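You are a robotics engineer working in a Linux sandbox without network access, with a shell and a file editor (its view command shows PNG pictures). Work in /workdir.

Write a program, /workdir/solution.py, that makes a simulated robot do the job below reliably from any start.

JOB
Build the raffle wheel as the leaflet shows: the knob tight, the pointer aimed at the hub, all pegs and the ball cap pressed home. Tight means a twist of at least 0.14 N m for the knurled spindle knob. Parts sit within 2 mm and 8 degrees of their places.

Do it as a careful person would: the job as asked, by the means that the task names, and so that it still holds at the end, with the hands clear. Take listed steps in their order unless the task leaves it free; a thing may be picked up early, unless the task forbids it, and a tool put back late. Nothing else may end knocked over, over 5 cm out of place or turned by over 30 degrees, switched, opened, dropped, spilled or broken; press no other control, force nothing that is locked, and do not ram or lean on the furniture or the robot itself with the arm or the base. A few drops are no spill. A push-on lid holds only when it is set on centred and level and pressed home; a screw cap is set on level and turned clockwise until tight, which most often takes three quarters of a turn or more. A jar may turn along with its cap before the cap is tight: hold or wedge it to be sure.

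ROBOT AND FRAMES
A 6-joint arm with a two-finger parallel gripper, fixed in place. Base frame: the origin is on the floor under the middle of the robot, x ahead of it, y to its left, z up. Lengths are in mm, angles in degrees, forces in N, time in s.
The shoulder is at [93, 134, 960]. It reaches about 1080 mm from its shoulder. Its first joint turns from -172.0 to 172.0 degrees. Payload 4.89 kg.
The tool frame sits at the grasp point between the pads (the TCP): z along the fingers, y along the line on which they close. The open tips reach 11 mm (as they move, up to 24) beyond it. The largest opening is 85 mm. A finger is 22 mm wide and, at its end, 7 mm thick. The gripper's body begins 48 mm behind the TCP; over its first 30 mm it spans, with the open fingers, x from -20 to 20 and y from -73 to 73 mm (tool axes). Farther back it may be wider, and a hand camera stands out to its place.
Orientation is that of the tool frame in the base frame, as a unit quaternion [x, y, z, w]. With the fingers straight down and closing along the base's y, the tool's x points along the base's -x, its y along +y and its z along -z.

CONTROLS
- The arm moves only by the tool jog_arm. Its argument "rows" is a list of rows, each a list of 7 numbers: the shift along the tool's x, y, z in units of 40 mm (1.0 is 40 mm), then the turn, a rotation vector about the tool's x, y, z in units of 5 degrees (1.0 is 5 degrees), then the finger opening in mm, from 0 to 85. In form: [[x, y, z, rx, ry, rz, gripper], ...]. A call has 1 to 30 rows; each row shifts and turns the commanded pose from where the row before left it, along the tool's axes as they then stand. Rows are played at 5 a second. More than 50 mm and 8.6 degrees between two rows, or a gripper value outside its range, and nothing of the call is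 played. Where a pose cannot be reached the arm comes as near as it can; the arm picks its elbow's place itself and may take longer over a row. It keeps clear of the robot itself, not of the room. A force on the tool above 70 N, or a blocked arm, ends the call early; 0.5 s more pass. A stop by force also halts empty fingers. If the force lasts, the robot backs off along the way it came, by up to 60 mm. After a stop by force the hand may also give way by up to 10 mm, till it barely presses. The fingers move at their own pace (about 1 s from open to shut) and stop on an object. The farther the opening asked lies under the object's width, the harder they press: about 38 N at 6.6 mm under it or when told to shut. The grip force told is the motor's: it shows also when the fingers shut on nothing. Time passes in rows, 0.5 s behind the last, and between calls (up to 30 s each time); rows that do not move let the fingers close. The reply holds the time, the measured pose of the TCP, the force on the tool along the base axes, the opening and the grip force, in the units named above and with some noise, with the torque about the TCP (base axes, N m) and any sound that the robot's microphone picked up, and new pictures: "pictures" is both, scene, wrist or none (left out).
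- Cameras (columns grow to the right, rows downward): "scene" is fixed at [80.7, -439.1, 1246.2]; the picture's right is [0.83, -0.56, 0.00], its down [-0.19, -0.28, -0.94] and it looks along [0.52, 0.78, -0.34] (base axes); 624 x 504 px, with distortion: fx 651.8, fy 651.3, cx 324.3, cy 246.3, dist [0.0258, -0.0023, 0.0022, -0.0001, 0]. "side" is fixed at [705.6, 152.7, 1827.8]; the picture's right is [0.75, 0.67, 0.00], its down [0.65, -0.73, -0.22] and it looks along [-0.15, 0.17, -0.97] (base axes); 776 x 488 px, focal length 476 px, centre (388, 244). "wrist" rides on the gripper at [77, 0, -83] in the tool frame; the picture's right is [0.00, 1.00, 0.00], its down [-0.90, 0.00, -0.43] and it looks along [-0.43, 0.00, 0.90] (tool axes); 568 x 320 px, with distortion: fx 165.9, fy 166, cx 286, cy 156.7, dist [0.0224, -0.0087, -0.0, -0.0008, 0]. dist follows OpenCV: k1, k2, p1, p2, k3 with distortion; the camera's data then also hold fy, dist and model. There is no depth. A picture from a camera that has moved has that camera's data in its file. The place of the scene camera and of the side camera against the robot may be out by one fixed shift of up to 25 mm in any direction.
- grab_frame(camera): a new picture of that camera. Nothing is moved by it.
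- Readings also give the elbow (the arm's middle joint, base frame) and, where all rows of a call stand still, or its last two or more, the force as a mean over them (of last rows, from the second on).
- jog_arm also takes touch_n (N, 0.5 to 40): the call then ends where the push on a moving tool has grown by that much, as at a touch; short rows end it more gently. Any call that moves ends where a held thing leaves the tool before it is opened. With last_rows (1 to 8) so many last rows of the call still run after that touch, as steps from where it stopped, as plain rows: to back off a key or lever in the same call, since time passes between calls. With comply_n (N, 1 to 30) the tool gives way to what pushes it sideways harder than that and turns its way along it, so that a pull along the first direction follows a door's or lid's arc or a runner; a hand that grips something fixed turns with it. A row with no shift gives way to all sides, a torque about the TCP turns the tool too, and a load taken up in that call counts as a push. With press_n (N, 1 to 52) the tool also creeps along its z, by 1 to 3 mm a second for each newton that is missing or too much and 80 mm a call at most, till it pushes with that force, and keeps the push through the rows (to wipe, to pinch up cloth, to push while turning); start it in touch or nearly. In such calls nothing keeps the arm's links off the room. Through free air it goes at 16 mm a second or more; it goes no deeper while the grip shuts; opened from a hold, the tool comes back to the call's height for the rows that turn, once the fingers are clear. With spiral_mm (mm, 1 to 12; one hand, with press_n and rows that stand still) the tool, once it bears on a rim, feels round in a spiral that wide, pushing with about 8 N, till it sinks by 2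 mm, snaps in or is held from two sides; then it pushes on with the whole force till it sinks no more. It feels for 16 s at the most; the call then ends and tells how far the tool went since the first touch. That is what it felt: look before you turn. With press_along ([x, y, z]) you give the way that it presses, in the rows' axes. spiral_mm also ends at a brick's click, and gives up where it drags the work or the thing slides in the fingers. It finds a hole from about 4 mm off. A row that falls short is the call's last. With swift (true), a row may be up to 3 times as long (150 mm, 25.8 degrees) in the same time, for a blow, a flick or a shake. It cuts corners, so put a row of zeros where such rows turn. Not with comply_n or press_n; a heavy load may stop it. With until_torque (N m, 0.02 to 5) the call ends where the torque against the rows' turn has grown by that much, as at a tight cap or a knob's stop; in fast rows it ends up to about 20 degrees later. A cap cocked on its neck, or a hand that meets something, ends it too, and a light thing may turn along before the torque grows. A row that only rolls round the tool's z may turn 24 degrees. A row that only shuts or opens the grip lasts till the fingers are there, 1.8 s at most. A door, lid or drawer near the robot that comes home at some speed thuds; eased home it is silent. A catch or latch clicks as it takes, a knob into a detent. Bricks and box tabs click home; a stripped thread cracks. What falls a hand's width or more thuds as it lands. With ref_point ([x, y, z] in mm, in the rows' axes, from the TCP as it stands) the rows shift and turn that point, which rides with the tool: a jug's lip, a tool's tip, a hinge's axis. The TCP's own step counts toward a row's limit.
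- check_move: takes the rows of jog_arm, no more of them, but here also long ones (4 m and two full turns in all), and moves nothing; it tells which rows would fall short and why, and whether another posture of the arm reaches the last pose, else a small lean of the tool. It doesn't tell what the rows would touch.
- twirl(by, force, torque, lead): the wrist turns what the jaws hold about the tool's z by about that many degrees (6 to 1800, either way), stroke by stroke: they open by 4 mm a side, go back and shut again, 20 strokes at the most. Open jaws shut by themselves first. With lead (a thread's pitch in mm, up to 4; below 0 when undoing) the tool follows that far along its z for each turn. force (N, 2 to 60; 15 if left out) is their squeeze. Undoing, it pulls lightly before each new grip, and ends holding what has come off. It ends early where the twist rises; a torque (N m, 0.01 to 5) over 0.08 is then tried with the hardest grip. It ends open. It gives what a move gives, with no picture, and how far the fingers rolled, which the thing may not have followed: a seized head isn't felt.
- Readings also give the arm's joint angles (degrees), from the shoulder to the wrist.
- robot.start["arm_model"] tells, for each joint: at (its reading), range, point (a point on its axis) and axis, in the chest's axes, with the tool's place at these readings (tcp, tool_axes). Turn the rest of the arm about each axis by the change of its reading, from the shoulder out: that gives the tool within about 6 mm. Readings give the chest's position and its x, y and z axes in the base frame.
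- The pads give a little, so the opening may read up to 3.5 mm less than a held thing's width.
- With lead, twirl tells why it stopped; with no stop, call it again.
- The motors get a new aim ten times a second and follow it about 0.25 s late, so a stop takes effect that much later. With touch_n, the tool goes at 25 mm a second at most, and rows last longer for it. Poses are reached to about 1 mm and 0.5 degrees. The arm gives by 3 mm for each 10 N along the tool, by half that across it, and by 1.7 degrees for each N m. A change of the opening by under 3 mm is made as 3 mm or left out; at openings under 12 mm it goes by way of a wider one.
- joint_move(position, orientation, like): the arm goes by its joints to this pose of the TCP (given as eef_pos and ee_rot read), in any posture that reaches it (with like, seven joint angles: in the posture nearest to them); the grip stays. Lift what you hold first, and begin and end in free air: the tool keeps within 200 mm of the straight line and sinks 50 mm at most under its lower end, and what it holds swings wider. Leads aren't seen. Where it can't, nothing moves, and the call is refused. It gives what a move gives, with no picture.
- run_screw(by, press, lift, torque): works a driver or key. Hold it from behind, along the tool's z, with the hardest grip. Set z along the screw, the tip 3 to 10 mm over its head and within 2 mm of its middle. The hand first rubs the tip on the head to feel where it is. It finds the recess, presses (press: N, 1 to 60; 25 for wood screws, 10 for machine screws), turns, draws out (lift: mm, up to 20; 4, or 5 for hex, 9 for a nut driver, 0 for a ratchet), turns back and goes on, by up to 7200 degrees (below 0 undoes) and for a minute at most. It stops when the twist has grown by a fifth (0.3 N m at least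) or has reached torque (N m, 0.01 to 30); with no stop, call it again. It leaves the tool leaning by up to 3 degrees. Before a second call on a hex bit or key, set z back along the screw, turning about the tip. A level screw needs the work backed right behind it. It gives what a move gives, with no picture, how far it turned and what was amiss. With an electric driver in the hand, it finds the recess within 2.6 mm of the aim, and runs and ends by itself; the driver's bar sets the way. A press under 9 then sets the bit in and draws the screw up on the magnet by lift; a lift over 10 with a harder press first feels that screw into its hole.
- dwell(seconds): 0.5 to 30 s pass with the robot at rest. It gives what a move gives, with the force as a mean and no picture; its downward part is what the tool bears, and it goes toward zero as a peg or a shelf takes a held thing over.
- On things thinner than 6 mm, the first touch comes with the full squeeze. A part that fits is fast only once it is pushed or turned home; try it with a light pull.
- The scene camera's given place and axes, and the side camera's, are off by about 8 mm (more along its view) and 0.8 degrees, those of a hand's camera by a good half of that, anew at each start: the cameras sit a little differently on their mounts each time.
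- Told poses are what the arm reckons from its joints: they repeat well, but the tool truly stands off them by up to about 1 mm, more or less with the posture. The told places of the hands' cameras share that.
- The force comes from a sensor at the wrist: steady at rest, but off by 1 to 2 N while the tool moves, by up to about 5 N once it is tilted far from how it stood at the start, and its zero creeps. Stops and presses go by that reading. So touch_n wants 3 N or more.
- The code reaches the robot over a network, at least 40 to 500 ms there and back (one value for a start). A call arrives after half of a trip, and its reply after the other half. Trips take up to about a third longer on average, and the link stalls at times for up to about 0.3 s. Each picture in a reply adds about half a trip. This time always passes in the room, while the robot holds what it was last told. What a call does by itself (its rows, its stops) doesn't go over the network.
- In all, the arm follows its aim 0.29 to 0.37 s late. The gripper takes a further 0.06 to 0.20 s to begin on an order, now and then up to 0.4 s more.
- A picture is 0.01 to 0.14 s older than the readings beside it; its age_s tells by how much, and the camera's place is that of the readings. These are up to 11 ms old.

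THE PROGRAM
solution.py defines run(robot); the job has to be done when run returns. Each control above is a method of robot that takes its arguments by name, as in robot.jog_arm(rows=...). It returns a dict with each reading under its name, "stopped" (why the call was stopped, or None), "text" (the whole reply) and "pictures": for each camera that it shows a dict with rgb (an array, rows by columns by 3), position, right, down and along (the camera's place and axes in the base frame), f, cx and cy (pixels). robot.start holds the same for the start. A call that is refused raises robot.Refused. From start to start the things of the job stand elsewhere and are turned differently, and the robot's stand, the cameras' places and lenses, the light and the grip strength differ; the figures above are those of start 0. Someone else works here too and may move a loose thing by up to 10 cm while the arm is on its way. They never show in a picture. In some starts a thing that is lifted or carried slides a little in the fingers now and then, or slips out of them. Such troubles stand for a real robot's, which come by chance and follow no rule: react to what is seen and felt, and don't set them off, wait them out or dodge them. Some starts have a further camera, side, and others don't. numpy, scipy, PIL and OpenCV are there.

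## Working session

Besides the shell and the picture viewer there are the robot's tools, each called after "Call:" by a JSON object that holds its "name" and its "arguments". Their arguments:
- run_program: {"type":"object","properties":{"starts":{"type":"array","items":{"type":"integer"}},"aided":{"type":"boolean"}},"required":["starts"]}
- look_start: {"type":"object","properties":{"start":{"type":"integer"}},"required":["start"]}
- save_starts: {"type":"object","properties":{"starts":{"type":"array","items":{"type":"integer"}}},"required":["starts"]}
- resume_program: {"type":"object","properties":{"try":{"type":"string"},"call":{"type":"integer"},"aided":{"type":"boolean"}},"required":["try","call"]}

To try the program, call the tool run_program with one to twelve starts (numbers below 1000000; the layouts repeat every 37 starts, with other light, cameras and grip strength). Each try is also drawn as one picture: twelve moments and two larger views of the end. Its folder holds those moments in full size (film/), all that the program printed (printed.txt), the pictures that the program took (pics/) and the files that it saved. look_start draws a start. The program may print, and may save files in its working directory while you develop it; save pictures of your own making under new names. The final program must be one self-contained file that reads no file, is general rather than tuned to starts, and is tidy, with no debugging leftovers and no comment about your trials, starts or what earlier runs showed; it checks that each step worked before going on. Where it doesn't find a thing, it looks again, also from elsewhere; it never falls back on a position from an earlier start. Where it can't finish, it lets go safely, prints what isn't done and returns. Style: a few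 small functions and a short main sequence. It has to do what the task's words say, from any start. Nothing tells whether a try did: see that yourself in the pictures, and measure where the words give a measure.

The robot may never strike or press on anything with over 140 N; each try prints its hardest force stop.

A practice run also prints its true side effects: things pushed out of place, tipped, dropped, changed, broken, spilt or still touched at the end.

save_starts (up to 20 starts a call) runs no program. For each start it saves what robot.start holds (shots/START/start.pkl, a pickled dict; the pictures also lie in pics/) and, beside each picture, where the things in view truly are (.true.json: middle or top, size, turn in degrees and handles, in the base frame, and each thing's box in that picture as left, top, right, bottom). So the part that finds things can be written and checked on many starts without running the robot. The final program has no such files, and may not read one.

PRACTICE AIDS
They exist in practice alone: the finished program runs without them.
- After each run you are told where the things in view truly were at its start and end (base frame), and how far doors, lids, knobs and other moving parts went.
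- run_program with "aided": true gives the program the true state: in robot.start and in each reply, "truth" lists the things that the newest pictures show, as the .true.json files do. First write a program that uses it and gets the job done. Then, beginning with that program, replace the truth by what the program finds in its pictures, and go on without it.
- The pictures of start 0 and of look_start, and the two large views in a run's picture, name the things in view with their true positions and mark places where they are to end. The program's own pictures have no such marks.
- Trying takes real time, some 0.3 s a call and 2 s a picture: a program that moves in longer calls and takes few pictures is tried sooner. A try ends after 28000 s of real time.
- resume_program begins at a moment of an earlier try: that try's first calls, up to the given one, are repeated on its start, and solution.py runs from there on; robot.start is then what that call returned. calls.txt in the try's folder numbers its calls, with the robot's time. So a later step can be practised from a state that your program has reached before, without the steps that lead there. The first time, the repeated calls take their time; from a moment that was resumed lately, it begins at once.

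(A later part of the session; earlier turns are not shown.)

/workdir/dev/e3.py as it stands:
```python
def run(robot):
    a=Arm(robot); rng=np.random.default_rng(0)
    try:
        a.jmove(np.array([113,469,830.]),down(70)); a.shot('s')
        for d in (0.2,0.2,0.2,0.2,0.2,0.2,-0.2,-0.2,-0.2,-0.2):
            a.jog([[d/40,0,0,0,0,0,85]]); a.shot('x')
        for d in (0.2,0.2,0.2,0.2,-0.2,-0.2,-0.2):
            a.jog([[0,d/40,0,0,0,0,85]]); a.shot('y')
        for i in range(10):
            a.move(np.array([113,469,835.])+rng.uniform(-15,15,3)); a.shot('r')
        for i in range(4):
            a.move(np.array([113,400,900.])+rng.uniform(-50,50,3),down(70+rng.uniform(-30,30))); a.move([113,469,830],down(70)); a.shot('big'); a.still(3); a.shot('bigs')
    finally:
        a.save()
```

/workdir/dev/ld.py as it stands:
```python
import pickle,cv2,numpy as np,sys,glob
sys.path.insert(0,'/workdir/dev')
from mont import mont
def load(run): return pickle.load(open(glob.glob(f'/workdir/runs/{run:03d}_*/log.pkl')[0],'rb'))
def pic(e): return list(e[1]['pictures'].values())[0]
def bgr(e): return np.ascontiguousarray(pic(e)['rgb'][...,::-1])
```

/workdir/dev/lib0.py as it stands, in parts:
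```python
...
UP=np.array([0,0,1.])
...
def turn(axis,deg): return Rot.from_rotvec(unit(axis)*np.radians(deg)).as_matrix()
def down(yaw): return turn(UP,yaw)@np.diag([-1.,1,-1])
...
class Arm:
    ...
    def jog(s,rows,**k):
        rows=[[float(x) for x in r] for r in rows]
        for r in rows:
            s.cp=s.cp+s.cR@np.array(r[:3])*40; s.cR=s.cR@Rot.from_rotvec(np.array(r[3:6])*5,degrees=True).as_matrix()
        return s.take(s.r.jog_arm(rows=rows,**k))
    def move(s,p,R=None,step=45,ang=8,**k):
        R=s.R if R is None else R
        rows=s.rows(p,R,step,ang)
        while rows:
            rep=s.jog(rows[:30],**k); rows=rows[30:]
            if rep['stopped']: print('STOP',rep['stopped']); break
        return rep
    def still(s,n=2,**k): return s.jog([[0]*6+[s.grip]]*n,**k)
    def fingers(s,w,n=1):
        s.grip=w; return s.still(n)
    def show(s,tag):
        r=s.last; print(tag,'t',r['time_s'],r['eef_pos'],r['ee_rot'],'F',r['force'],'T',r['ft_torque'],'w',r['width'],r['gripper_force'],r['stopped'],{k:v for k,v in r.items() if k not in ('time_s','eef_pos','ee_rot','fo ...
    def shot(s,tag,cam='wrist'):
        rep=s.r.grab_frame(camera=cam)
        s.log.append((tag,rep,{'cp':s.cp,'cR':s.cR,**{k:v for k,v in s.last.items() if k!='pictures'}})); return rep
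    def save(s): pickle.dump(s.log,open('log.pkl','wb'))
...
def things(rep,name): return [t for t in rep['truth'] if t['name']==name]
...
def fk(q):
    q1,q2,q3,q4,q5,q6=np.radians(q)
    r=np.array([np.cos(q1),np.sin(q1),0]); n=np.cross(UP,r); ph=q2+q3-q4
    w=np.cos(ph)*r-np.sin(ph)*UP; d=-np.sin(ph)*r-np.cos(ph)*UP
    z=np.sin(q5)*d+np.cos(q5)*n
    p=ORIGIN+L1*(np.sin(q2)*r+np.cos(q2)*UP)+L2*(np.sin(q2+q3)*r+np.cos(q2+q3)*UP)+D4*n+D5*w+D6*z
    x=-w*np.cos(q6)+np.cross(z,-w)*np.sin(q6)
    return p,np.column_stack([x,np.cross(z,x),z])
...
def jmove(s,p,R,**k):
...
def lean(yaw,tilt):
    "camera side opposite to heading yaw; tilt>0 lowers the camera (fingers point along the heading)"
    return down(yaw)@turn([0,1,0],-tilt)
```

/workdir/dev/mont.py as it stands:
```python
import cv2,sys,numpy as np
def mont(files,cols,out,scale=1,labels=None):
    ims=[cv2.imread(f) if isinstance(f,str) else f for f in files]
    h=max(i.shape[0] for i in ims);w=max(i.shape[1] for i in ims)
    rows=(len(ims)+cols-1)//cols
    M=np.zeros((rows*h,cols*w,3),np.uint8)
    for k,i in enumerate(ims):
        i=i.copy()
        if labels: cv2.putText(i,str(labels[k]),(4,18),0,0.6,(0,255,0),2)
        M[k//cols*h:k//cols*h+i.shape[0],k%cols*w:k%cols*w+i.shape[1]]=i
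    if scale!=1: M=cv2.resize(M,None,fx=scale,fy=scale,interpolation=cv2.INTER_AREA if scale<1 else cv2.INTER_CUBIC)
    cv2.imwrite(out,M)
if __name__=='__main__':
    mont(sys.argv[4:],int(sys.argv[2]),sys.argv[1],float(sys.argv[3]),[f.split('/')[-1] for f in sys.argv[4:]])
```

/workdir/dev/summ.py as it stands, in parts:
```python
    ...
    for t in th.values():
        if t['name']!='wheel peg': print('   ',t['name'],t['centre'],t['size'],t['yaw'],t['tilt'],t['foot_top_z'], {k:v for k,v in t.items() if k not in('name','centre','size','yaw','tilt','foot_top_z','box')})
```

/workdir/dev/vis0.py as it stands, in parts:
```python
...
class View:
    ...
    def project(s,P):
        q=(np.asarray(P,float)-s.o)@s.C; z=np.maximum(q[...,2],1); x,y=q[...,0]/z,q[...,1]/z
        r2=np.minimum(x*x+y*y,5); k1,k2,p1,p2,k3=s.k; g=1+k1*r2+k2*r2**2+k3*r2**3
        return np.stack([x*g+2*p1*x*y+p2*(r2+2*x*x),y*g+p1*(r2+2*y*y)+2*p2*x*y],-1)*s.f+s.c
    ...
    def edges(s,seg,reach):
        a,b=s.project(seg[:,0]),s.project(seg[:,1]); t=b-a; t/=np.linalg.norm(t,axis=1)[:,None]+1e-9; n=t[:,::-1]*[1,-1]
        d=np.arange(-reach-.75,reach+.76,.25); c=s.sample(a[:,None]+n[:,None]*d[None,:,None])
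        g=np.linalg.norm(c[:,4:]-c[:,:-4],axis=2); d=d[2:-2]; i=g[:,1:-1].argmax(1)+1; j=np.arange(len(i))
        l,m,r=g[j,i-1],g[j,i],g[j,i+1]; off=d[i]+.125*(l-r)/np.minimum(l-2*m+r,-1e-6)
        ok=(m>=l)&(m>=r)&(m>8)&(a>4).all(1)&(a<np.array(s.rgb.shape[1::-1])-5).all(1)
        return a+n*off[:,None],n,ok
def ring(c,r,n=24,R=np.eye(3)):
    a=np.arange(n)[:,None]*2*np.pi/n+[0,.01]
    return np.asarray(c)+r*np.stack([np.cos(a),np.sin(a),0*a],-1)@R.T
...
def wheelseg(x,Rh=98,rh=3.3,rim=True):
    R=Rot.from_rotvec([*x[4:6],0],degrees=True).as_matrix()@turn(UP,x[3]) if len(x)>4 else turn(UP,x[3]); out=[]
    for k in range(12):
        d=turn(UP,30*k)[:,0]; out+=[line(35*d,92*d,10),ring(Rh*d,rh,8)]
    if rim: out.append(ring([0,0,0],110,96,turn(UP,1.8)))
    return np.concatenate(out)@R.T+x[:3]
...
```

View /workdir/dev/m1.png

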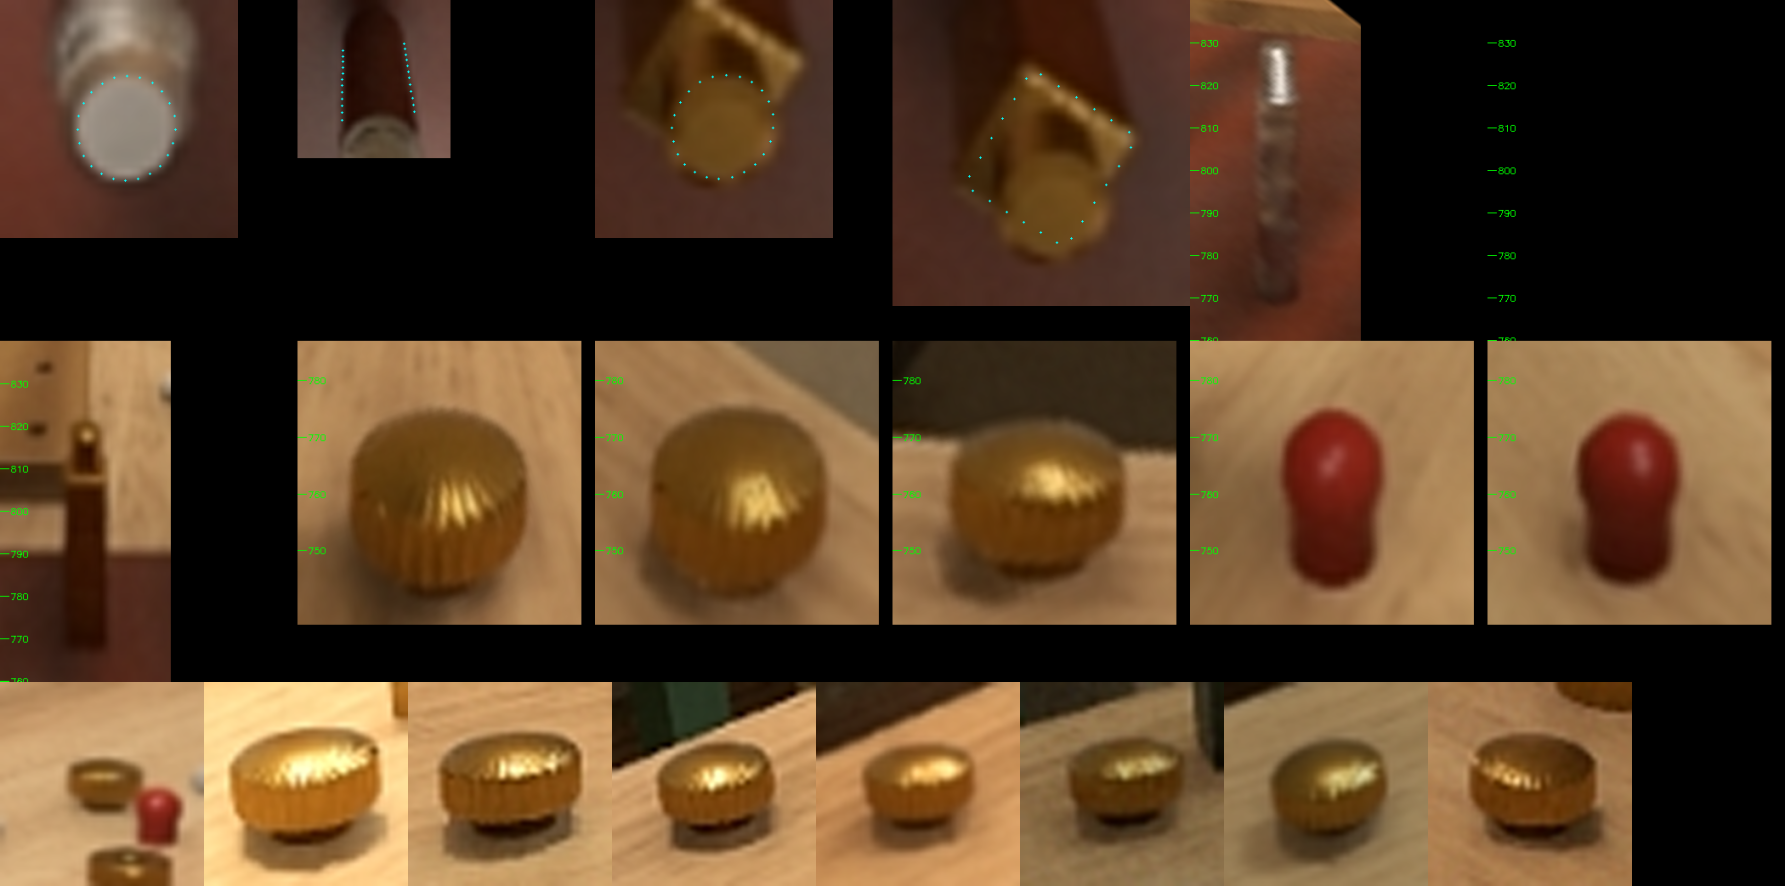

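```bash
cd /workdir
cat > dev/x0.py <<'E'
import sys; sys.path.insert(0,'/workdir/dev')
from lib0 import *; from vis0 import *
np.set_printoptions(suppress=True,linewidth=200,precision=2)
X=np.array([-2.61,-3.43,0.74,0.27,-0.57,0.08]); DQ=np.array([0.12,-0.11,0.18,0.37,0.32,0])
class A(Arm):
    def take(s,rep):
        Arm.take(s,rep); q=np.delete(rep['joint angles'],2); p,R=fk(q); p1,R1=fk(q+DQ); s.D=R1@R.T; s.t=p1-s.D@p
        s.p=s.D@s.p+s.t; s.R=s.D@s.R; return rep
    def view(s,tag):
        v=View(s.shot(tag)['pictures']['wrist']).set(X); v.o=s.D@v.o+s.t; v.C=s.D@v.C; return v
    def show(s,tag):
        r=s.last; print(tag,'t',r['time_s'],s.p,'F',r.get('mean force',r['force']),'T',r['ft_torque'],'w',r['width'],r['gripper_force'],r['stopped'],{k:v for k,v in r.items() if k not in ('time_s','eef_pos','ee_rot','force','ft_torque','width','gripper_force','stopped','text','pictures','joint angles','elbow','chest position','chest axes','truth','arm_model','mean force') and 'joints allow' not in k})
    def hop(s,p,R,z=880):
        p=np.array(p,float)
        if s.p[2]<z-3: s.move([*s.p[:2],z])
        s.jmove(np.array([*p[:2],max(z,p[2])]),R); s.move(p+[0,0,5],R); s.move(p,R)
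    def tell(s,name):
        r=s.shot('tell'); print('   TRUE',[(t['centre'],t['yaw'],t['tilt'],t['foot_top_z']) for t in r['truth'] if name in t['name'] and np.linalg.norm(np.array(t['centre'])[:2]-s.p[:2])<(60 if 'peg' in name else 999)])
    def sink(s,d,n,tag):
        for i in range(n): s.jog([[*(s.R.T@[0,0,-d/40]),0,0,0,s.grip]]); s.show(tag)
def fit(V,model,x,reaches=(4,2.5,1.5,1.2)):
    x=np.array(x,float)
    for reach in reaches:
        E=[v.edges(model(x,v),reach) for v in V]
        r=least_squares(lambda x:np.concatenate([((v.project(model(x,v)[:,0])-m)*n).sum(1)[ok] for v,(m,n,ok) in zip(V,E)]),x,loss='cauchy',f_scale=reach/5); x=r.x
    print('fit',x,np.median(np.abs(r.fun)).round(2)); return x
SP=np.array([424.8,488.75]); PO=np.array([574.5,488.65])
E
cat > solution.py <<'E'
import sys; sys.path.insert(0,'/workdir/dev')
from x0 import *
def run(robot):
    a=A(robot)
    try:
        R=down(30); a.jmove(np.array([520,310,850.]),R)
        for w in (85,60,45,30,14,0):
            a.move([520,310,782],R); a.fingers(w); a.move([520,310,755],R,step=1,touch_n=4); a.show('touch%d'%w); a.still(2); a.show('   ')
            a.move([520,310,785],R)
        a.fingers(50); R=down(25)
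        a.hop([790,385.5,776],R,850); a.fingers(0); a.show('collar'); a.shot('held'); a.hop([*SP,862],R,870); a.show('over'); a.tell('collar')
        a.move([*SP,790],R,step=3,touch_n=5); a.show('down'); a.tell('collar'); a.fingers(50); a.show('open'); a.move([*SP,880],R); a.tell('collar')
        a.fingers(60); R=down(70); a.hop([110.3,456.1,789],R); a.fingers(0); a.show('wheel'); a.shot('held'); a.move([110.3,456.1,880],R); a.show('lifted')
        R=down(57); a.hop([*SP,875],R,880); a.show('over'); a.tell('number')
        a.move([*SP,812],R,step=3,touch_n=8); a.show('down'); a.tell('number'); a.fingers(60); a.show('open'); a.move([*SP,880],R); a.tell('number')
        a.fingers(50); R=lean(25+165,-30); print(R[:,2]); g=np.array([876.1,543.5,753]); off=np.array([-8,0,20.5])
        p=g-R@off; print('corner',p+R@[-11,0,23]); p[2]+=751-(p+R@[-11,0,23])[2]; off=R.T@(g-p)
        a.hop(p,R,880); a.show('at'); a.fingers(0); a.show('washer'); a.shot('held')
        R=lean(50+150,-30); p=np.array([*SP,838])-R@off; a.hop(p,R,880); a.show('over'); a.tell('washer')
        a.move(p-[0,0,30],R,step=2,touch_n=5); a.show('down'); a.tell('washer'); a.fingers(50); a.move(a.p+[0,0,50]); a.tell('washer')
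        R=down(20); a.hop([850,319,800],R,890); v=a.view('knob'); k=fit([v],lambda x,v:ring([*x[:2],766],x[2],48),[777,291.5,15])
        a.hop([*k[:2],779],R,800); a.fingers(0); a.show('knob'); a.shot('held'); R=down(40); a.hop([*SP,865],R,875); a.show('over'); a.tell('knob')
        a.move([*SP,845],R,step=1,touch_n=5); a.show('down'); a.tell('knob')
        for i in range(3):
            r=a.take(robot.twirl(by=720,force=15,torque=0.2,lead=1.25)); print(r['text']); a.show('twirl'); a.tell('knob')
        a.fingers(60); a.move([*SP,900]); a.tell('number')
    finally:
        a.save()
E
```

```text
(no output)
```

Call:
{"name": "run_program", "arguments": {"starts": [9], "aided": true}}

```text
start 9: the program ran to its end; ended at 217 s after 116 calls; force stops 1, the hardest at 70 N; side effects: none; picture: runs/007_start9/film.png
truly, at the start (base frame, mm): raffle wheel base middle [450.0, 490.0, 790.0], turned 0.0 degrees; brass thrust collar middle [790.0, 387.0, 755.0], turned 116.0 degrees; number wheel middle [111.0, 457.0, 766.0], turned 13.0 degrees; blue fibre washer middle [876.0, 545.0, 752.0], turned 80.0 degrees; green pillar middle [726.0, 394.0, 765.0], turned 19.0 degrees; brass pointer middle [702.0, 332.0, 755.0], turned -166.0 degrees; knurled spindle knob middle [777.0, 293.0, 760.0], turned 116.0 degrees; wheel peg middle [649.0, 415.0, 756.0], turned -150.0 degrees; wheel peg middle [710.0, 445.0, 756.0], turned -130.0 degrees; wheel peg middle [796.0, 461.0, 756.0], turned 48.0 degrees; wheel peg middle [941.0, 564.0, 756.0], turned 119.0 degrees; wheel peg middle [671.0, 555.0, 772.0], turned 0.0 degrees; wheel peg middle [717.0, 555.0, 772.0], turned 0.0 degrees; wheel peg middle [763.0, 555.0, 772.0], turned 0.0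 degrees; wheel peg middle [882.0, 478.0, 756.0], turned 91.0 degrees; wheel peg middle [671.0, 601.0, 772.0], turned 0.0 degrees
truly, at the end (base frame, mm): raffle wheel base middle [447.0, 420.0, 790.0], turned 0.0 degrees; brass thrust collar middle [425.0, 489.0, 776.0], turned 116.0 degrees; number wheel middle [419.0, 507.0, 810.0], turned 4.0 degrees; blue fibre washer middle [435.0, 634.0, 752.0], turned 75.0 degrees; green pillar middle [726.0, 394.0, 765.0], turned 19.0 degrees; brass pointer middle [702.0, 332.0, 755.0], turned -166.0 degrees; knurled spindle knob middle [422.0, 484.0, 831.0], turned 11.0 degrees; wheel peg middle [649.0, 415.0, 756.0], turned -150.0 degrees; wheel peg middle [710.0, 445.0, 756.0], turned -130.0 degrees; wheel peg middle [796.0, 461.0, 756.0], turned 48.0 degrees; wheel peg middle [941.0, 564.0, 756.0], turned 119.0 degrees; wheel peg middle [671.0, 555.0, 772.0], turned 0.0 degrees; wheel peg middle [717.0, 555.0, 772.0], turned 0.0 degrees; wheel peg middle [763.0, 555.0, 772.0], turned 0.0 degrees; wheel peg middle [882.0, 478.0, 756.0], turned 91.0 degrees; wheel peg middle [671.0, 601.0, 772.0], turned 0.0 degrees
 the row's line, as far along as the tool got"}
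   TRUE [([425.0, 489.0, 844.0], 142.0, 1, [834.0, 855.0])]
time_s: 179.1
eef_pos: [425.0, 489.0, 871.4]
ee_rot: [-0.574, 0.819, 0.002, -0.003]
force: [0.1, 0.4, 0.0]
mean force: [0.1, 0.4, 1.46]
ft_torque: [-0.04, 0.04, -0.01]
width: 0.0
gripper_force: 30.2
joint angles: [40.5, 25.1, 0.0, 101.0, 125.6, 89.7, -29.6]
elbow: [192.0, 122.1, 1345.0]
chest position: [-0.1, -0.1, 959.9]
chest axes: [[1.0, 0.0, 0.0], [0.0, 1.0, 0.0], [0.0, 0.0, 1.0]]
stops so far: 1, the hardest at 70 N
fingers rolled: 150.0
strokes: 2
stopped: the grip shut on nothing
twirl t 179.1 [425.04 488.9  871.88] F [0.1, 0.4, 1.46] T [-0.04, 0.04, -0.01] w 0.0 30.2 the grip shut on nothing {'stops so far': '1, the hardest at 70 N', 'fingers rolled': 150.0, 'strokes': 2}
   TRUE [([423.0, 482.0, 832.0], 13.0, 68, [810.0, 854.0])]
time_s: 210.4
eef_pos: [424.8, 488.8, 871.1]
ee_rot: [-0.48, 0.877, 0.001, -0.004]
force: [0.0, 0.2, -0.2]
mean force: [0.1, 0.22, -0.14]
ft_torque: [-0.03, -0.02, 0.01]
width: 12.9
gripper_force: 0.1
joint angles: [40.5, 25.1, 0.0, 101.1, 125.7, 89.8, -16.9]
elbow: [192.0, 122.1, 1345.0]
chest position: [-0.1, -0.1, 959.9]
chest axes: [[1.0, 0.0, 0.0], [0.0, 1.0, 0.0], [0.0, 0.0, 1.0]]
stops so far: 1, the hardest at 70 N
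fingers rolled: 1.0
strokes: 3
stopped: it turns too hard, or the strokes slip, at about 0.01 N m
twirl t 210.4 [424.84 488.7  871.58] F [0.1, 0.22, -0.14] T [-0.03, -0.02, 0.01] w 12.9 0.1 it turns too hard, or the strokes slip, at about 0.01 N m {'stops so far': '1, the hardest at 70 N', 'fingers rolled': 1.0, 'strokes': 3}
   TRUE [([422.0, 484.0, 831.0], 11.0, 67, [809.0, 854.0])]
time_s: 213.4
eef_pos: [424.8, 488.8, 871.1]
ee_rot: [-0.48, 0.877, 0.001, -0.004]
force: [0.2, 0.0, -0.1]
mean force: [0.05, 0.2, -0.12]
ft_torque: [-0.01, 0.02, 0.01]
width: 0.0
gripper_force: 31.4
joint angles: [40.5, 25.1, 0.0, 101.1, 125.7, 89.8, -16.9]
elbow: [192.0, 122.1, 1345.0]
chest position: [-0.1, -0.1, 959.9]
chest axes: [[1.0, 0.0, 0.0], [0.0, 1.0, 0.0], [0.0, 0.0, 1.0]]
stops so far: 1, the hardest at 70 N
fingers rolled: 0.0
strokes: 0
stopped: the jaws are shut, and hold nothing
twirl t 213.4 [424.84 488.7  871.58] F [0.05, 0.2, -0.12] T [-0.01, 0.02, 0.01] w 0.0 31.4 the jaws are shut, and hold nothing {'stops so far': '1, the hardest at 70 N', 'fingers rolled': 0.0, 'strokes': 0}
   TRUE [([422.0, 484.0, 831.0], 11.0, 67, [809.0, 854.0])]
   TRUE [([419.0, 507.0, 810.0], 4.0, 24, [744.0, 875.0])]
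```

```bash
cd /workdir; head -48 runs/007_start9/printed.txt | cut -c1-330 | sed "s/{'stops so far[^}]*}//"; python3 - <<'E'
import sys; sys.path.insert(0,'dev')
from ld import *
for e in load(7): print(e[0],e[2]['time_s'],[t['centre'] for t in e[1]['truth'] if 'base' in t['name']])
E
```

```text
STOP stopped in row 5: the force on the tool changed by as much as was asked; the commanded pose now lies on the row's line, as far along as the tool got
touch85 t 8.4 [518.87 310.55 781.8 ] F [0.4, -0.1, 1.1] T [-0.03, 0.07, 0.02] w 85.1 0.3 stopped in row 5: the force on the tool changed by as much as was asked; the commanded pose now lies on the row's line, as far along as the tool got {'stopped in row 5': "the force on the tool changed by as much as was asked; the commanded p
    t 9.7 [518.87 310.55 781.91] F [0.39, -0.29, 1.15] T [0.02, 0.04, 0.02] w 85.1 0.8 None {}
STOP stopped in row 4: the force on the tool changed by as much as was asked; the commanded pose now lies on the row's line, as far along as the tool got
touch60 t 15.1 [520.37 311.45 789.17] F [1.0, 0.8, 3.8] T [0.04, 0.09, -0.03] w 60.5 0.7 stopped in row 4: the force on the tool changed by as much as was asked; the commanded pose now lies on the row's line, as far along as the tool got {'stopped in row 4': "the force on the tool changed by as much as was asked; the commanded p
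    t 16.4 [520.27 311.55 789.48] F [1.08, 1.36, 3.71] T [0.07, 0.08, -0.03] w 60.5 1.0 None {}
STOP stopped in row 3: the force on the tool changed by as much as was asked; the commanded pose now lies on the row's line, as far along as the tool got
touch45 t 22.6 [520.36 311.15 792.77] F [0.4, 0.4, 1.5] T [-0.02, 0.08, 0.01] w 45.3 0.1 stopped in row 3: the force on the tool changed by as much as was asked; the commanded pose now lies on the row's line, as far along as the tool got {'stopped in row 3': "the force on the tool changed by as much as was asked; the commanded p
    t 23.9 [520.36 311.05 792.87] F [0.5, 0.45, 0.76] T [-0.01, 0.07, 0.02] w 45.3 0.1 None {}
STOP stopped in row 4: the force on the tool changed by as much as was asked; the commanded pose now lies on the row's line, as far along as the tool got
touch30 t 31.3 [521.17 310.15 794.7 ] F [1.9, 0.6, 4.8] T [-0.02, 0.13, -0.03] w 26.5 0.0 stopped in row 4: the force on the tool changed by as much as was asked; the commanded pose now lies on the row's line, as far along as the tool got {'stopped in row 4': "the force on the tool changed by as much as was asked; the commanded 
    t 32.5 [520.27 309.75 794.59] F [2.23, 0.03, 3.74] T [0.08, 0.03, -0.03] w 30.4 0.2 None {}
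STOP stopped in row 4: the force on the tool changed by as much as was asked; the commanded pose now lies on the row's line, as far along as the tool got
touch14 t 38.8 [520.97 310.65 795.08] F [0.0, -0.3, 3.1] T [0.07, -0.02, -0.01] w 14.0 0.1 stopped in row 4: the force on the tool changed by as much as was asked; the commanded pose now lies on the row's line, as far along as the tool got {'stopped in row 4': "the force on the tool changed by as much as was asked; the commanded
    t 40.2 [520.97 310.65 795.08] F [-0.04, -0.24, 3.5] T [0.06, 0.0, 0.0] w 14.0 0.1 None {}
STOP stopped in row 3: the force on the tool changed by as much as was asked; the commanded pose now lies on the row's line, as far along as the tool got
touch0 t 45.0 [521.87 309.75 794.98] F [0.0, 0.1, 4.3] T [-0.1, 0.03, -0.01] w 0.0 32.6 stopped in row 3: the force on the tool changed by as much as was asked; the commanded pose now lies on the row's line, as far along as the tool got {'stops so far': '1, the hardest at 70 N', 'stopped in row 3': "the force on the tool changed
    t 46.4 [521.87 309.75 794.98] F [0.07, 0.02, 4.63] T [-0.07, -0.06, -0.01] w 0.0 31.6 None 
collar t 59.3 [790.53 385.45 775.67] F [0.35, 0.18, 0.18] T [-0.07, 0.02, 0.01] w 32.0 39.6 None 
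over t 67.3 [424.24 488.29 861.99] F [0.3, 0.2, -0.5] T [-0.04, 0.04, 0.01] w 32.0 39.8 None 
   TRUE [([424.0, 489.0, 842.0], 116.0, 0, [837.0, 847.0])]
STOP stopped in row 24: the force on the tool changed by as much as was asked; the commanded pose now lies on the row's line, as far along as the tool got
down t 73.3 [424.62 488.88 796.72] F [0.6, 0.1, 0.8] T [-0.03, 0.07, 0.03] w 32.0 39.3 stopped in row 24: the force on the tool changed by as much as was asked; the commanded pose now lies on the row's line, as far along as the tool got {'stops so far': '1, the hardest at 70 N', 'stopped in row 24': "the force on the tool change
   TRUE [([425.0, 489.0, 776.0], 116.0, 0, [771.0, 781.0])]
open t 75.1 [424.62 488.88 796.82] F [0.53, -0.01, 0.63] T [-0.04, 0.09, 0.02] w 49.9 0.0 None 
   TRUE [([425.0, 489.0, 776.0], 116.0, 0, [771.0, 781.0])]
wheel t 86.2 [110.12 456.05 788.52] F [0.27, -0.13, 0.78] T [-0.15, -0.22, -0.1] w 40.0 39.1 None 
lifted t 88.2 [111.63 455.99 880.04] F [0.0, 0.1, -2.6] T [-0.02, -0.03, 0.0] w 40.0 38.9 None 
over t 94.0 [424.04 488.7  874.66] F [0.3, 0.5, -2.5] T [-0.09, 0.03, 0.02] w 40.0 39.4 None 
   TRUE [([424.0, 489.0, 852.0], 1.0, 1, [835.0, 870.0])]
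STOP stopped in row 12: the force on the tool changed by as much as was asked; the commanded pose now lies on the row's line, as far along as the tool got
down t 97.5 [423.94 489.29 846.22] F [0.3, 0.6, -2.0] T [-0.07, 0.03, 0.0] w 39.6 37.7 stopped in row 12: the force on the tool changed by as much as was asked; the commanded pose now lies on the row's line, as far along as the tool got {'stops so far': '1, the hardest at 70 N', 'stopped in row 12': "the force on the tool change
   TRUE [([423.0, 488.0, 824.0], 2.0, 22, [752.0, 897.0])]
open t 99.6 [424.04 489.29 846.31] F [0.39, 0.38, -0.17] T [-0.06, 0.06, -0.01] w 60.5 0.1 None 
   TRUE [([424.0, 498.0, 812.0], 5.0, 26, [745.0, 879.0])]
[ 0.49  0.09 -0.87]
corner [874.77 543.27 749.33]
at t 111.1 [873.08 543.28 776.67] F [0.1, 1.1, -0.4] T [-0.13, -0.02, -0.04] w 49.9 0.0 None 
washer t 113.2 [873.19 543.08 776.87] F [-0.05, 0.87, -0.35] T [-0.1, -0.05, -0.02] w 29.2 39.7 None 
over t 121.5 [421.34 487.44 861.26] F [0.2, 0.6, 0.2] T [-0.06, 0.01, -0.02] w 28.8 39.1 None 
   TRUE [([425.0, 489.0, 837.0], 93.0, 0, [835.0, 840.0])]
STOP stopped in row 3: the force on the tool changed by as much as was asked; the commanded pose now lies on the row's line, as far along as the tool got
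down t 123.2 [421.34 487.44 861.06] F [-0.1, 0.7, 0.3] T [-0.08, -0.01, -0.02] w 28.8 39.5 stopped in row 3: the force on the tool changed by as much as was asked; the commanded pose now lies on the row's line, as far along as the tool got {'stops so far': '1, the hardest at 70 N', 'stopped in row 3': "the force on the tool chan
   TRUE [([425.0, 489.0, 837.0], 93.0, 0, [834.0, 839.0])]
   TRUE [([435.0, 634.0, 752.0], 75.0, 0, [750.0, 755.0])]
fit [776.88 292.11  15.1 ] 0.28
knob t 147.1 [776.57 291.78 779.04] F [0.09, 0.49, 0.35] T [-0.09, 0.01, 0.0] w 29.7 40.2 None 
over t 155.4 [424.44 487.89 864.98] F [-0.3, 0.5, -0.6] T [-0.08, -0.04, 0.0] w 29.2 39.9 None 
held 59.3 [[447.0, 420.0, 790.0]]
tell 67.3 [[447.0, 420.0, 790.0]]
tell 73.3 [[447.0, 420.0, 790.0]]
tell 76.4 [[447.0, 420.0, 790.0]]
held 86.2 [[447.0, 420.0, 790.0]]
tell 94.0 [[447.0, 420.0, 790.0]]
tell 97.5 [[447.0, 420.0, 790.0]]
tell 100.7 [[447.0, 420.0, 790.0]]
held 113.2 [[447.0, 420.0, 790.0]]
tell 121.5 [[447.0, 420.0, 790.0]]
tell 123.2 [[447.0, 420.0, 790.0]]
tell 126.3 [[447.0, 420.0, 790.0]]
knob 140.2 [[447.0, 420.0, 790.0]]
held 147.1 [[447.0, 420.0, 790.0]]
tell 155.4 [[447.0, 420.0, 790.0]]
tell 157.5 [[447.0, 420.0, 790.0]]
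tell 179.1 [[447.0, 420.0, 790.0]]
tell 210.4 [[447.0, 420.0, 790.0]]
tell 213.4 [[447.0, 420.0, 790.0]]
tell 216.7 [[447.0, 420.0, 790.0]]
```

```bash
cd /workdir
python3 - <<'E'
s=open('dev/x0.py').read()
s=s.replace("r['gripper_force'],r['stopped'],","r['gripper_force'],(r['stopped'] or '')[:110],").replace("and 'joints allow' not in k","and 'joints allow' not in k and 'stop' not in k")
s+='''
def locate(a):
    b=things(a.shot('t'),'raffle wheel base')[0]; R=down(40); S=np.array(b['centre'])+turn(UP,b['yaw'])@[-25,0,0]
    a.hop([S[0]+20,S[1]+17,900],R,900); v=a.view('base'); b=things(a.log[-1][1],'raffle wheel base')[0]; S=np.array(b['centre'])+turn(UP,b['yaw'])@[-25,0,0]
    S=fit([v],lambda x,v:ring([*x[:2],829.6],3),S[:2]+[0,-1.2],(2,1.5,1)); return S,S+turn(UP,b['yaw'])[:2,0]*149.8
'''
open('dev/x0.py','w').write(s)
s=open('dev/lib0.py').read(); s=s.replace("print('STOP',rep['stopped']); break","break"); open('dev/lib0.py','w').write(s)
s=open('solution.py').read()
i=s.index("        R=down(30); a.jmove"); j=s.index("        a.fingers(50); R=down(25)")
s=s[:i]+"        SP,PO=locate(a)\n"+s[j:]
s=s.replace("for i in range(3):","for i in range(4):").replace("print(r['text']); a.show('twirl'); a.tell('knob')","a.show('twirl'); a.tell('knob')\n            if r['stopped']: break")
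open('solution.py','w').write(s)
E
```

```text
(no output)
```

Call:
{"name": "run_program", "arguments": {"starts": [9], "aided": true}}

```text
start 9: the program ran to its end; ended at 295 s after 89 calls; force stops 0; side effects: none; picture: runs/008_start9/film.png
truly, at the start (base frame, mm): raffle wheel base middle [450.0, 490.0, 790.0], turned 0.0 degrees; brass thrust collar middle [790.0, 387.0, 755.0], turned 116.0 degrees; number wheel middle [111.0, 457.0, 766.0], turned 13.0 degrees; blue fibre washer middle [876.0, 545.0, 752.0], turned 80.0 degrees; green pillar middle [726.0, 394.0, 765.0], turned 19.0 degrees; brass pointer middle [702.0, 332.0, 755.0], turned -166.0 degrees; knurled spindle knob middle [777.0, 293.0, 760.0], turned 116.0 degrees; wheel peg middle [649.0, 415.0, 756.0], turned -150.0 degrees; wheel peg middle [710.0, 445.0, 756.0], turned -130.0 degrees; wheel peg middle [796.0, 461.0, 756.0], turned 48.0 degrees; wheel peg middle [941.0, 564.0, 756.0], turned 119.0 degrees; wheel peg middle [671.0, 555.0, 772.0], turned 0.0 degrees; wheel peg middle [717.0, 555.0, 772.0], turned 0.0 degrees; wheel peg middle [763.0, 555.0, 772.0], turned 0.0 degrees; wheel peg middle [882.0, 478.0, 756.0], turned 91.0 degrees; wheel peg middle [671.0, 601.0, 772.0], turned 0.0 degrees
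truly, at the end (base frame, mm): raffle wheel base middle [450.0, 490.0, 790.0], turned 0.0 degrees; brass thrust collar middle [425.0, 489.0, 776.0], turned 116.0 degrees; number wheel middle [425.0, 490.0, 797.0], turned 1.0 degrees; blue fibre washer middle [425.0, 489.0, 815.0], turned 92.0 degrees; green pillar middle [726.0, 394.0, 765.0], turned 19.0 degrees; brass pointer middle [702.0, 332.0, 755.0], turned -166.0 degrees; knurled spindle knob middle [425.0, 490.0, 829.0], turned 146.0 degrees; wheel peg middle [649.0, 415.0, 756.0], turned -150.0 degrees; wheel peg middle [710.0, 445.0, 756.0], turned -130.0 degrees; wheel peg middle [796.0, 461.0, 756.0], turned 48.0 degrees; wheel peg middle [941.0, 564.0, 756.0], turned 119.0 degrees; wheel peg middle [671.0, 555.0, 772.0], turned 0.0 degrees; wheel peg middle [717.0, 555.0, 772.0], turned 0.0 degrees; wheel peg middle [763.0, 555.0, 772.0], turned 0.0 degrees; wheel peg middle [882.0, 478.0, 756.0], turned 91.0 degrees; wheel peg middle [671.0, 601.0, 772.0], turned 0.0 degrees
 52.3 [425.14 487.89 875.17] F [0.2, 0.8, -2.6] T [-0.14, 0.04, 0.01] w 40.0 39.4  {}
   TRUE [([426.0, 489.0, 852.0], 0.0, 0, [835.0, 869.0])]
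down t 57.8 [424.83 488.58 820.06] F [0.5, -0.2, -1.4] T [0.01, 0.08, 0.02] w 40.0 40.1 stopped in row 22: the force on the tool changed by as much as was asked; the commanded pose now lies on the r {}
   TRUE [([425.0, 490.0, 797.0], 1.0, 0, [781.0, 814.0])]
open t 59.6 [424.93 488.68 820.06] F [0.67, 0.08, 0.58] T [-0.04, 0.09, 0.02] w 60.5 0.0  {}
   TRUE [([426.0, 490.0, 797.0], 1.0, 0, [781.0, 813.0])]
[ 0.49  0.09 -0.87]
corner [874.77 543.27 749.33]
at t 71.0 [873.18 542.48 776.48] F [0.0, 0.6, -0.2] T [-0.07, -0.03, 0.01] w 50.4 0.1  {}
washer t 73.3 [873.19 542.48 776.47] F [0.19, 0.64, -0.28] T [-0.07, 0.01, 0.0] w 29.2 39.8  {}
over t 81.8 [421.65 487.35 861.55] F [0.3, 1.1, 0.3] T [-0.15, 0.04, -0.02] w 29.2 39.4  {}
   TRUE [([426.0, 489.0, 838.0], 90.0, 0, [835.0, 841.0])]
down t 85.6 [421.24 487.54 842.82] F [0.2, 0.9, -0.4] T [-0.07, -0.01, -0.02] w 29.2 40.1 stopped in row 13: the force on the tool changed by as much as was asked; the commanded pose now lies on the r {}
   TRUE [([425.0, 490.0, 819.0], 90.0, 0, [817.0, 822.0])]
   TRUE [([425.0, 489.0, 815.0], 92.0, 0, [813.0, 818.0])]
fit [777.26 292.15  14.99] 0.28
knob t 109.5 [777.56 291.18 779.14] F [-0.03, 0.38, 0.3] T [-0.03, -0.02, 0.01] w 29.7 39.6  {}
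over t 117.7 [423.85 488.59 864.69] F [0.2, 0.7, -0.1] T [-0.09, 0.02, 0.04] w 29.7 40.0  {}
   TRUE [([424.0, 489.0, 846.0], 137.0, 0, [836.0, 856.0])]
down t 121.1 [424.44 488.99 855.71] F [0.2, 1.2, 0.3] T [-0.15, 0.03, 0.05] w 29.2 39.7 stopped in row 11: the force on the tool changed by as much as was asked; the commanded pose now lies on the r {}
   TRUE [([425.0, 490.0, 836.0], 141.0, 0, [826.0, 846.0])]
twirl t 174.3 [424.54 489.2  854.13] F [-0.26, 0.56, 0.02] T [-0.07, -0.04, 0.01] w 44.4 0.0  {'fingers rolled': 720.0, 'strokes': 6}
   TRUE [([425.0, 490.0, 834.0], 144.0, 0, [824.0, 844.0])]
twirl t 229.0 [424.34 489.3  851.75] F [-0.05, 0.29, -0.72] T [-0.04, -0.02, 0.02] w 44.4 0.1  {'fingers rolled': 720.0, 'strokes': 6}
   TRUE [([425.0, 490.0, 831.0], 145.0, 0, [821.0, 841.0])]
twirl t 291.6 [424.24 489.1  849.76] F [-0.09, 0.86, -0.08] T [-0.18, -0.03, 0.01] w 44.4 0.1 the twist at the wrist rose to the torque asked for {'fingers rolled': 691.0, 'strokes': 7}
   TRUE [([425.0, 490.0, 829.0], 146.0, 0, [819.0, 839.0])]
   TRUE [([425.0, 490.0, 797.0], 1.0, 0, [781.0, 813.0])]
```

```bash
cd /workdir; cat runs/008_start9/printed.txt | cut -c1-260; tail -3 runs/008_start9/calls.txt
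```

```text
fit [424.69 488.52] 0.45
collar t 16.2 [790.31 385.05 775.87] F [0.3, -0.21, 0.1] T [0.04, 0.05, 0.01] w 32.0 40.0  {}
over t 24.1 [424.34 488.29 862.09] F [0.9, 0.4, -0.4] T [-0.07, 0.13, 0.02] w 32.0 40.1  {}
   TRUE [([425.0, 489.0, 842.0], 116.0, 0, [836.0, 847.0])]
down t 30.4 [424.83 488.69 796.62] F [0.3, 0.5, 1.0] T [-0.09, 0.08, 0.03] w 32.0 40.1 stopped in row 25: the force on the tool changed by as much as was asked; the commanded pose now lies on the r {}
   TRUE [([425.0, 489.0, 776.0], 116.0, 0, [771.0, 781.0])]
open t 32.2 [424.83 488.69 796.62] F [0.49, 0.33, 0.7] T [-0.06, 0.04, 0.02] w 49.9 0.1  {}
   TRUE [([425.0, 489.0, 776.0], 116.0, 0, [771.0, 781.0])]
wheel t 43.0 [110.32 455.45 789.22] F [0.68, 0.39, 0.74] T [-0.02, 0.31, 0.09] w 40.0 39.7  {}
lifted t 44.9 [111.04 455.9  879.95] F [0.3, -0.1, -2.8] T [-0.01, 0.04, 0.0] w 40.0 40.2  {}
over t 52.3 [425.14 487.89 875.17] F [0.2, 0.8, -2.6] T [-0.14, 0.04, 0.01] w 40.0 39.4  {}
   TRUE [([426.0, 489.0, 852.0], 0.0, 0, [835.0, 869.0])]
down t 57.8 [424.83 488.58 820.06] F [0.5, -0.2, -1.4] T [0.01, 0.08, 0.02] w 40.0 40.1 stopped in row 22: the force on the tool changed by as much as was asked; the commanded pose now lies on the r {}
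   TRUE [([425.0, 490.0, 797.0], 1.0, 0, [781.0, 814.0])]
open t 59.6 [424.93 488.68 820.06] F [0.67, 0.08, 0.58] T [-0.04, 0.09, 0.02] w 60.5 0.0  {}
   TRUE [([426.0, 490.0, 797.0], 1.0, 0, [781.0, 813.0])]
[ 0.49  0.09 -0.87]
corner [874.77 543.27 749.33]
at t 71.0 [873.18 542.48 776.48] F [0.0, 0.6, -0.2] T [-0.07, -0.03, 0.01] w 50.4 0.1  {}
washer t 73.3 [873.19 542.48 776.47] F [0.19, 0.64, -0.28] T [-0.07, 0.01, 0.0] w 29.2 39.8  {}
over t 81.8 [421.65 487.35 861.55] F [0.3, 1.1, 0.3] T [-0.15, 0.04, -0.02] w 29.2 39.4  {}
   TRUE [([426.0, 489.0, 838.0], 90.0, 0, [835.0, 841.0])]
down t 85.6 [421.24 487.54 842.82] F [0.2, 0.9, -0.4] T [-0.07, -0.01, -0.02] w 29.2 40.1 stopped in row 13: the force on the tool changed by as much as was asked; the commanded pose now lies on the r {}
   TRUE [([425.0, 490.0, 819.0], 90.0, 0, [817.0, 822.0])]
   TRUE [([425.0, 489.0, 815.0], 92.0, 0, [813.0, 818.0])]
fit [777.26 292.15  14.99] 0.28
knob t 109.5 [777.56 291.18 779.14] F [-0.03, 0.38, 0.3] T [-0.03, -0.02, 0.01] w 29.7 39.6  {}
over t 117.7 [423.85 488.59 864.69] F [0.2, 0.7, -0.1] T [-0.09, 0.02, 0.04] w 29.7 40.0  {}
   TRUE [([424.0, 489.0, 846.0], 137.0, 0, [836.0, 856.0])]
down t 121.1 [424.44 488.99 855.71] F [0.2, 1.2, 0.3] T [-0.15, 0.03, 0.05] w 29.2 39.7 stopped in row 11: the force on the tool changed by as much as was asked; the commanded pose now lies on the r {}
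   TRUE [([425.0, 490.0, 836.0], 141.0, 0, [826.0, 846.0])]
twirl t 174.3 [424.54 489.2  854.13] F [-0.26, 0.56, 0.02] T [-0.07, -0.04, 0.01] w 44.4 0.0  {'fingers rolled': 720.0, 'strokes': 6}
   TRUE [([425.0, 490.0, 834.0], 144.0, 0, [824.0, 844.0])]
twirl t 229.0 [424.34 489.3  851.75] F [-0.05, 0.29, -0.72] T [-0.04, -0.02, 0.02] w 44.4 0.1  {'fingers rolled': 720.0, 'strokes': 6}
   TRUE [([425.0, 490.0, 831.0], 145.0, 0, [821.0, 841.0])]
twirl t 291.6 [424.24 489.1  849.76] F [-0.09, 0.86, -0.08] T [-0.18, -0.03, 0.01] w 44.4 0.1 the twist at the wrist rose to the torque asked for {'fingers rolled': 691.0, 'strokes': 7}
   TRUE [([425.0, 490.0, 829.0], 146.0, 0, [819.0, 839.0])]
   TRUE [([425.0, 490.0, 797.0], 1.0, 0, [781.0, 813.0])]
87 293.4 s jog_arm
88 294.7 s jog_arm
89 295.0 s grab_frame
```

```bash
cd /workdir
cat > solution.py <<'E'
import sys; sys.path.insert(0,'/workdir/dev')
from x0 import *
def hole(a,w,k):
    v=a.view('wheel'); w=fit([v],lambda x,v:wheelseg(x,98,2.75),w,(6,4,2,1.5)); return w,w[:3]+98*turn(UP,w[3]+30*k)[:,0]
def run(robot):
    a=A(robot); w=np.array([424.8,488.7,792.5,16])
    try:
        for n,(xy,k,err) in enumerate([([671,553.6],10,0),([717,553.6],11,1.0),([763,553.6],0,2.0)]):
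            a.fingers(35); R=down(30); a.hop([xy[0]+25,xy[1]+15,835],R,880); v=a.view('peg'); g=fit([v],lambda x,v:ring([*x[:2],788.8],5.45),xy,(2.5,1.5,1))
            a.hop([*g,798],R,835); a.fingers(0); a.show('peg'); off=a.R.T@(np.array([*g,755.8])-a.p); a.shot('held')
            R=down(40); h=w[:3]+98*turn(UP,w[3]+30*k)[:,0]; a.hop(h+[0,0,30]-R@off,R,880); w,h=hole(a,w,k); h=h+err*turn(UP,w[3]+30*k)[:,0]
            a.move(h+[0,0,6]-R@off,R); a.move(h+[0,0,2]-R@off,R); print('tip-h',a.p+a.R@off-h,'h',h); a.tell('peg')
            for i in range(14):
                a.sink(1.5,1,'z %.1f'%(a.p+a.R@off-h)[2])
                if a.last['force'][2]>(40 if n<2 else 15): break
            a.tell('peg')
            if n==2:
                a.move(h+[0,0,6]-R@off,R); a.move(h+[0,0,1]-R@off,R); a.still(3,press_n=35,spiral_mm=4); print(a.last['text']); a.show('spiral'); a.tell('peg')
            a.sink(-8,1,'relax'); a.fingers(30); a.move(a.p+[0,0,40]); a.tell('peg'); a.tell('number')
    finally:
        a.save()
E
```

```text
(no output)
```

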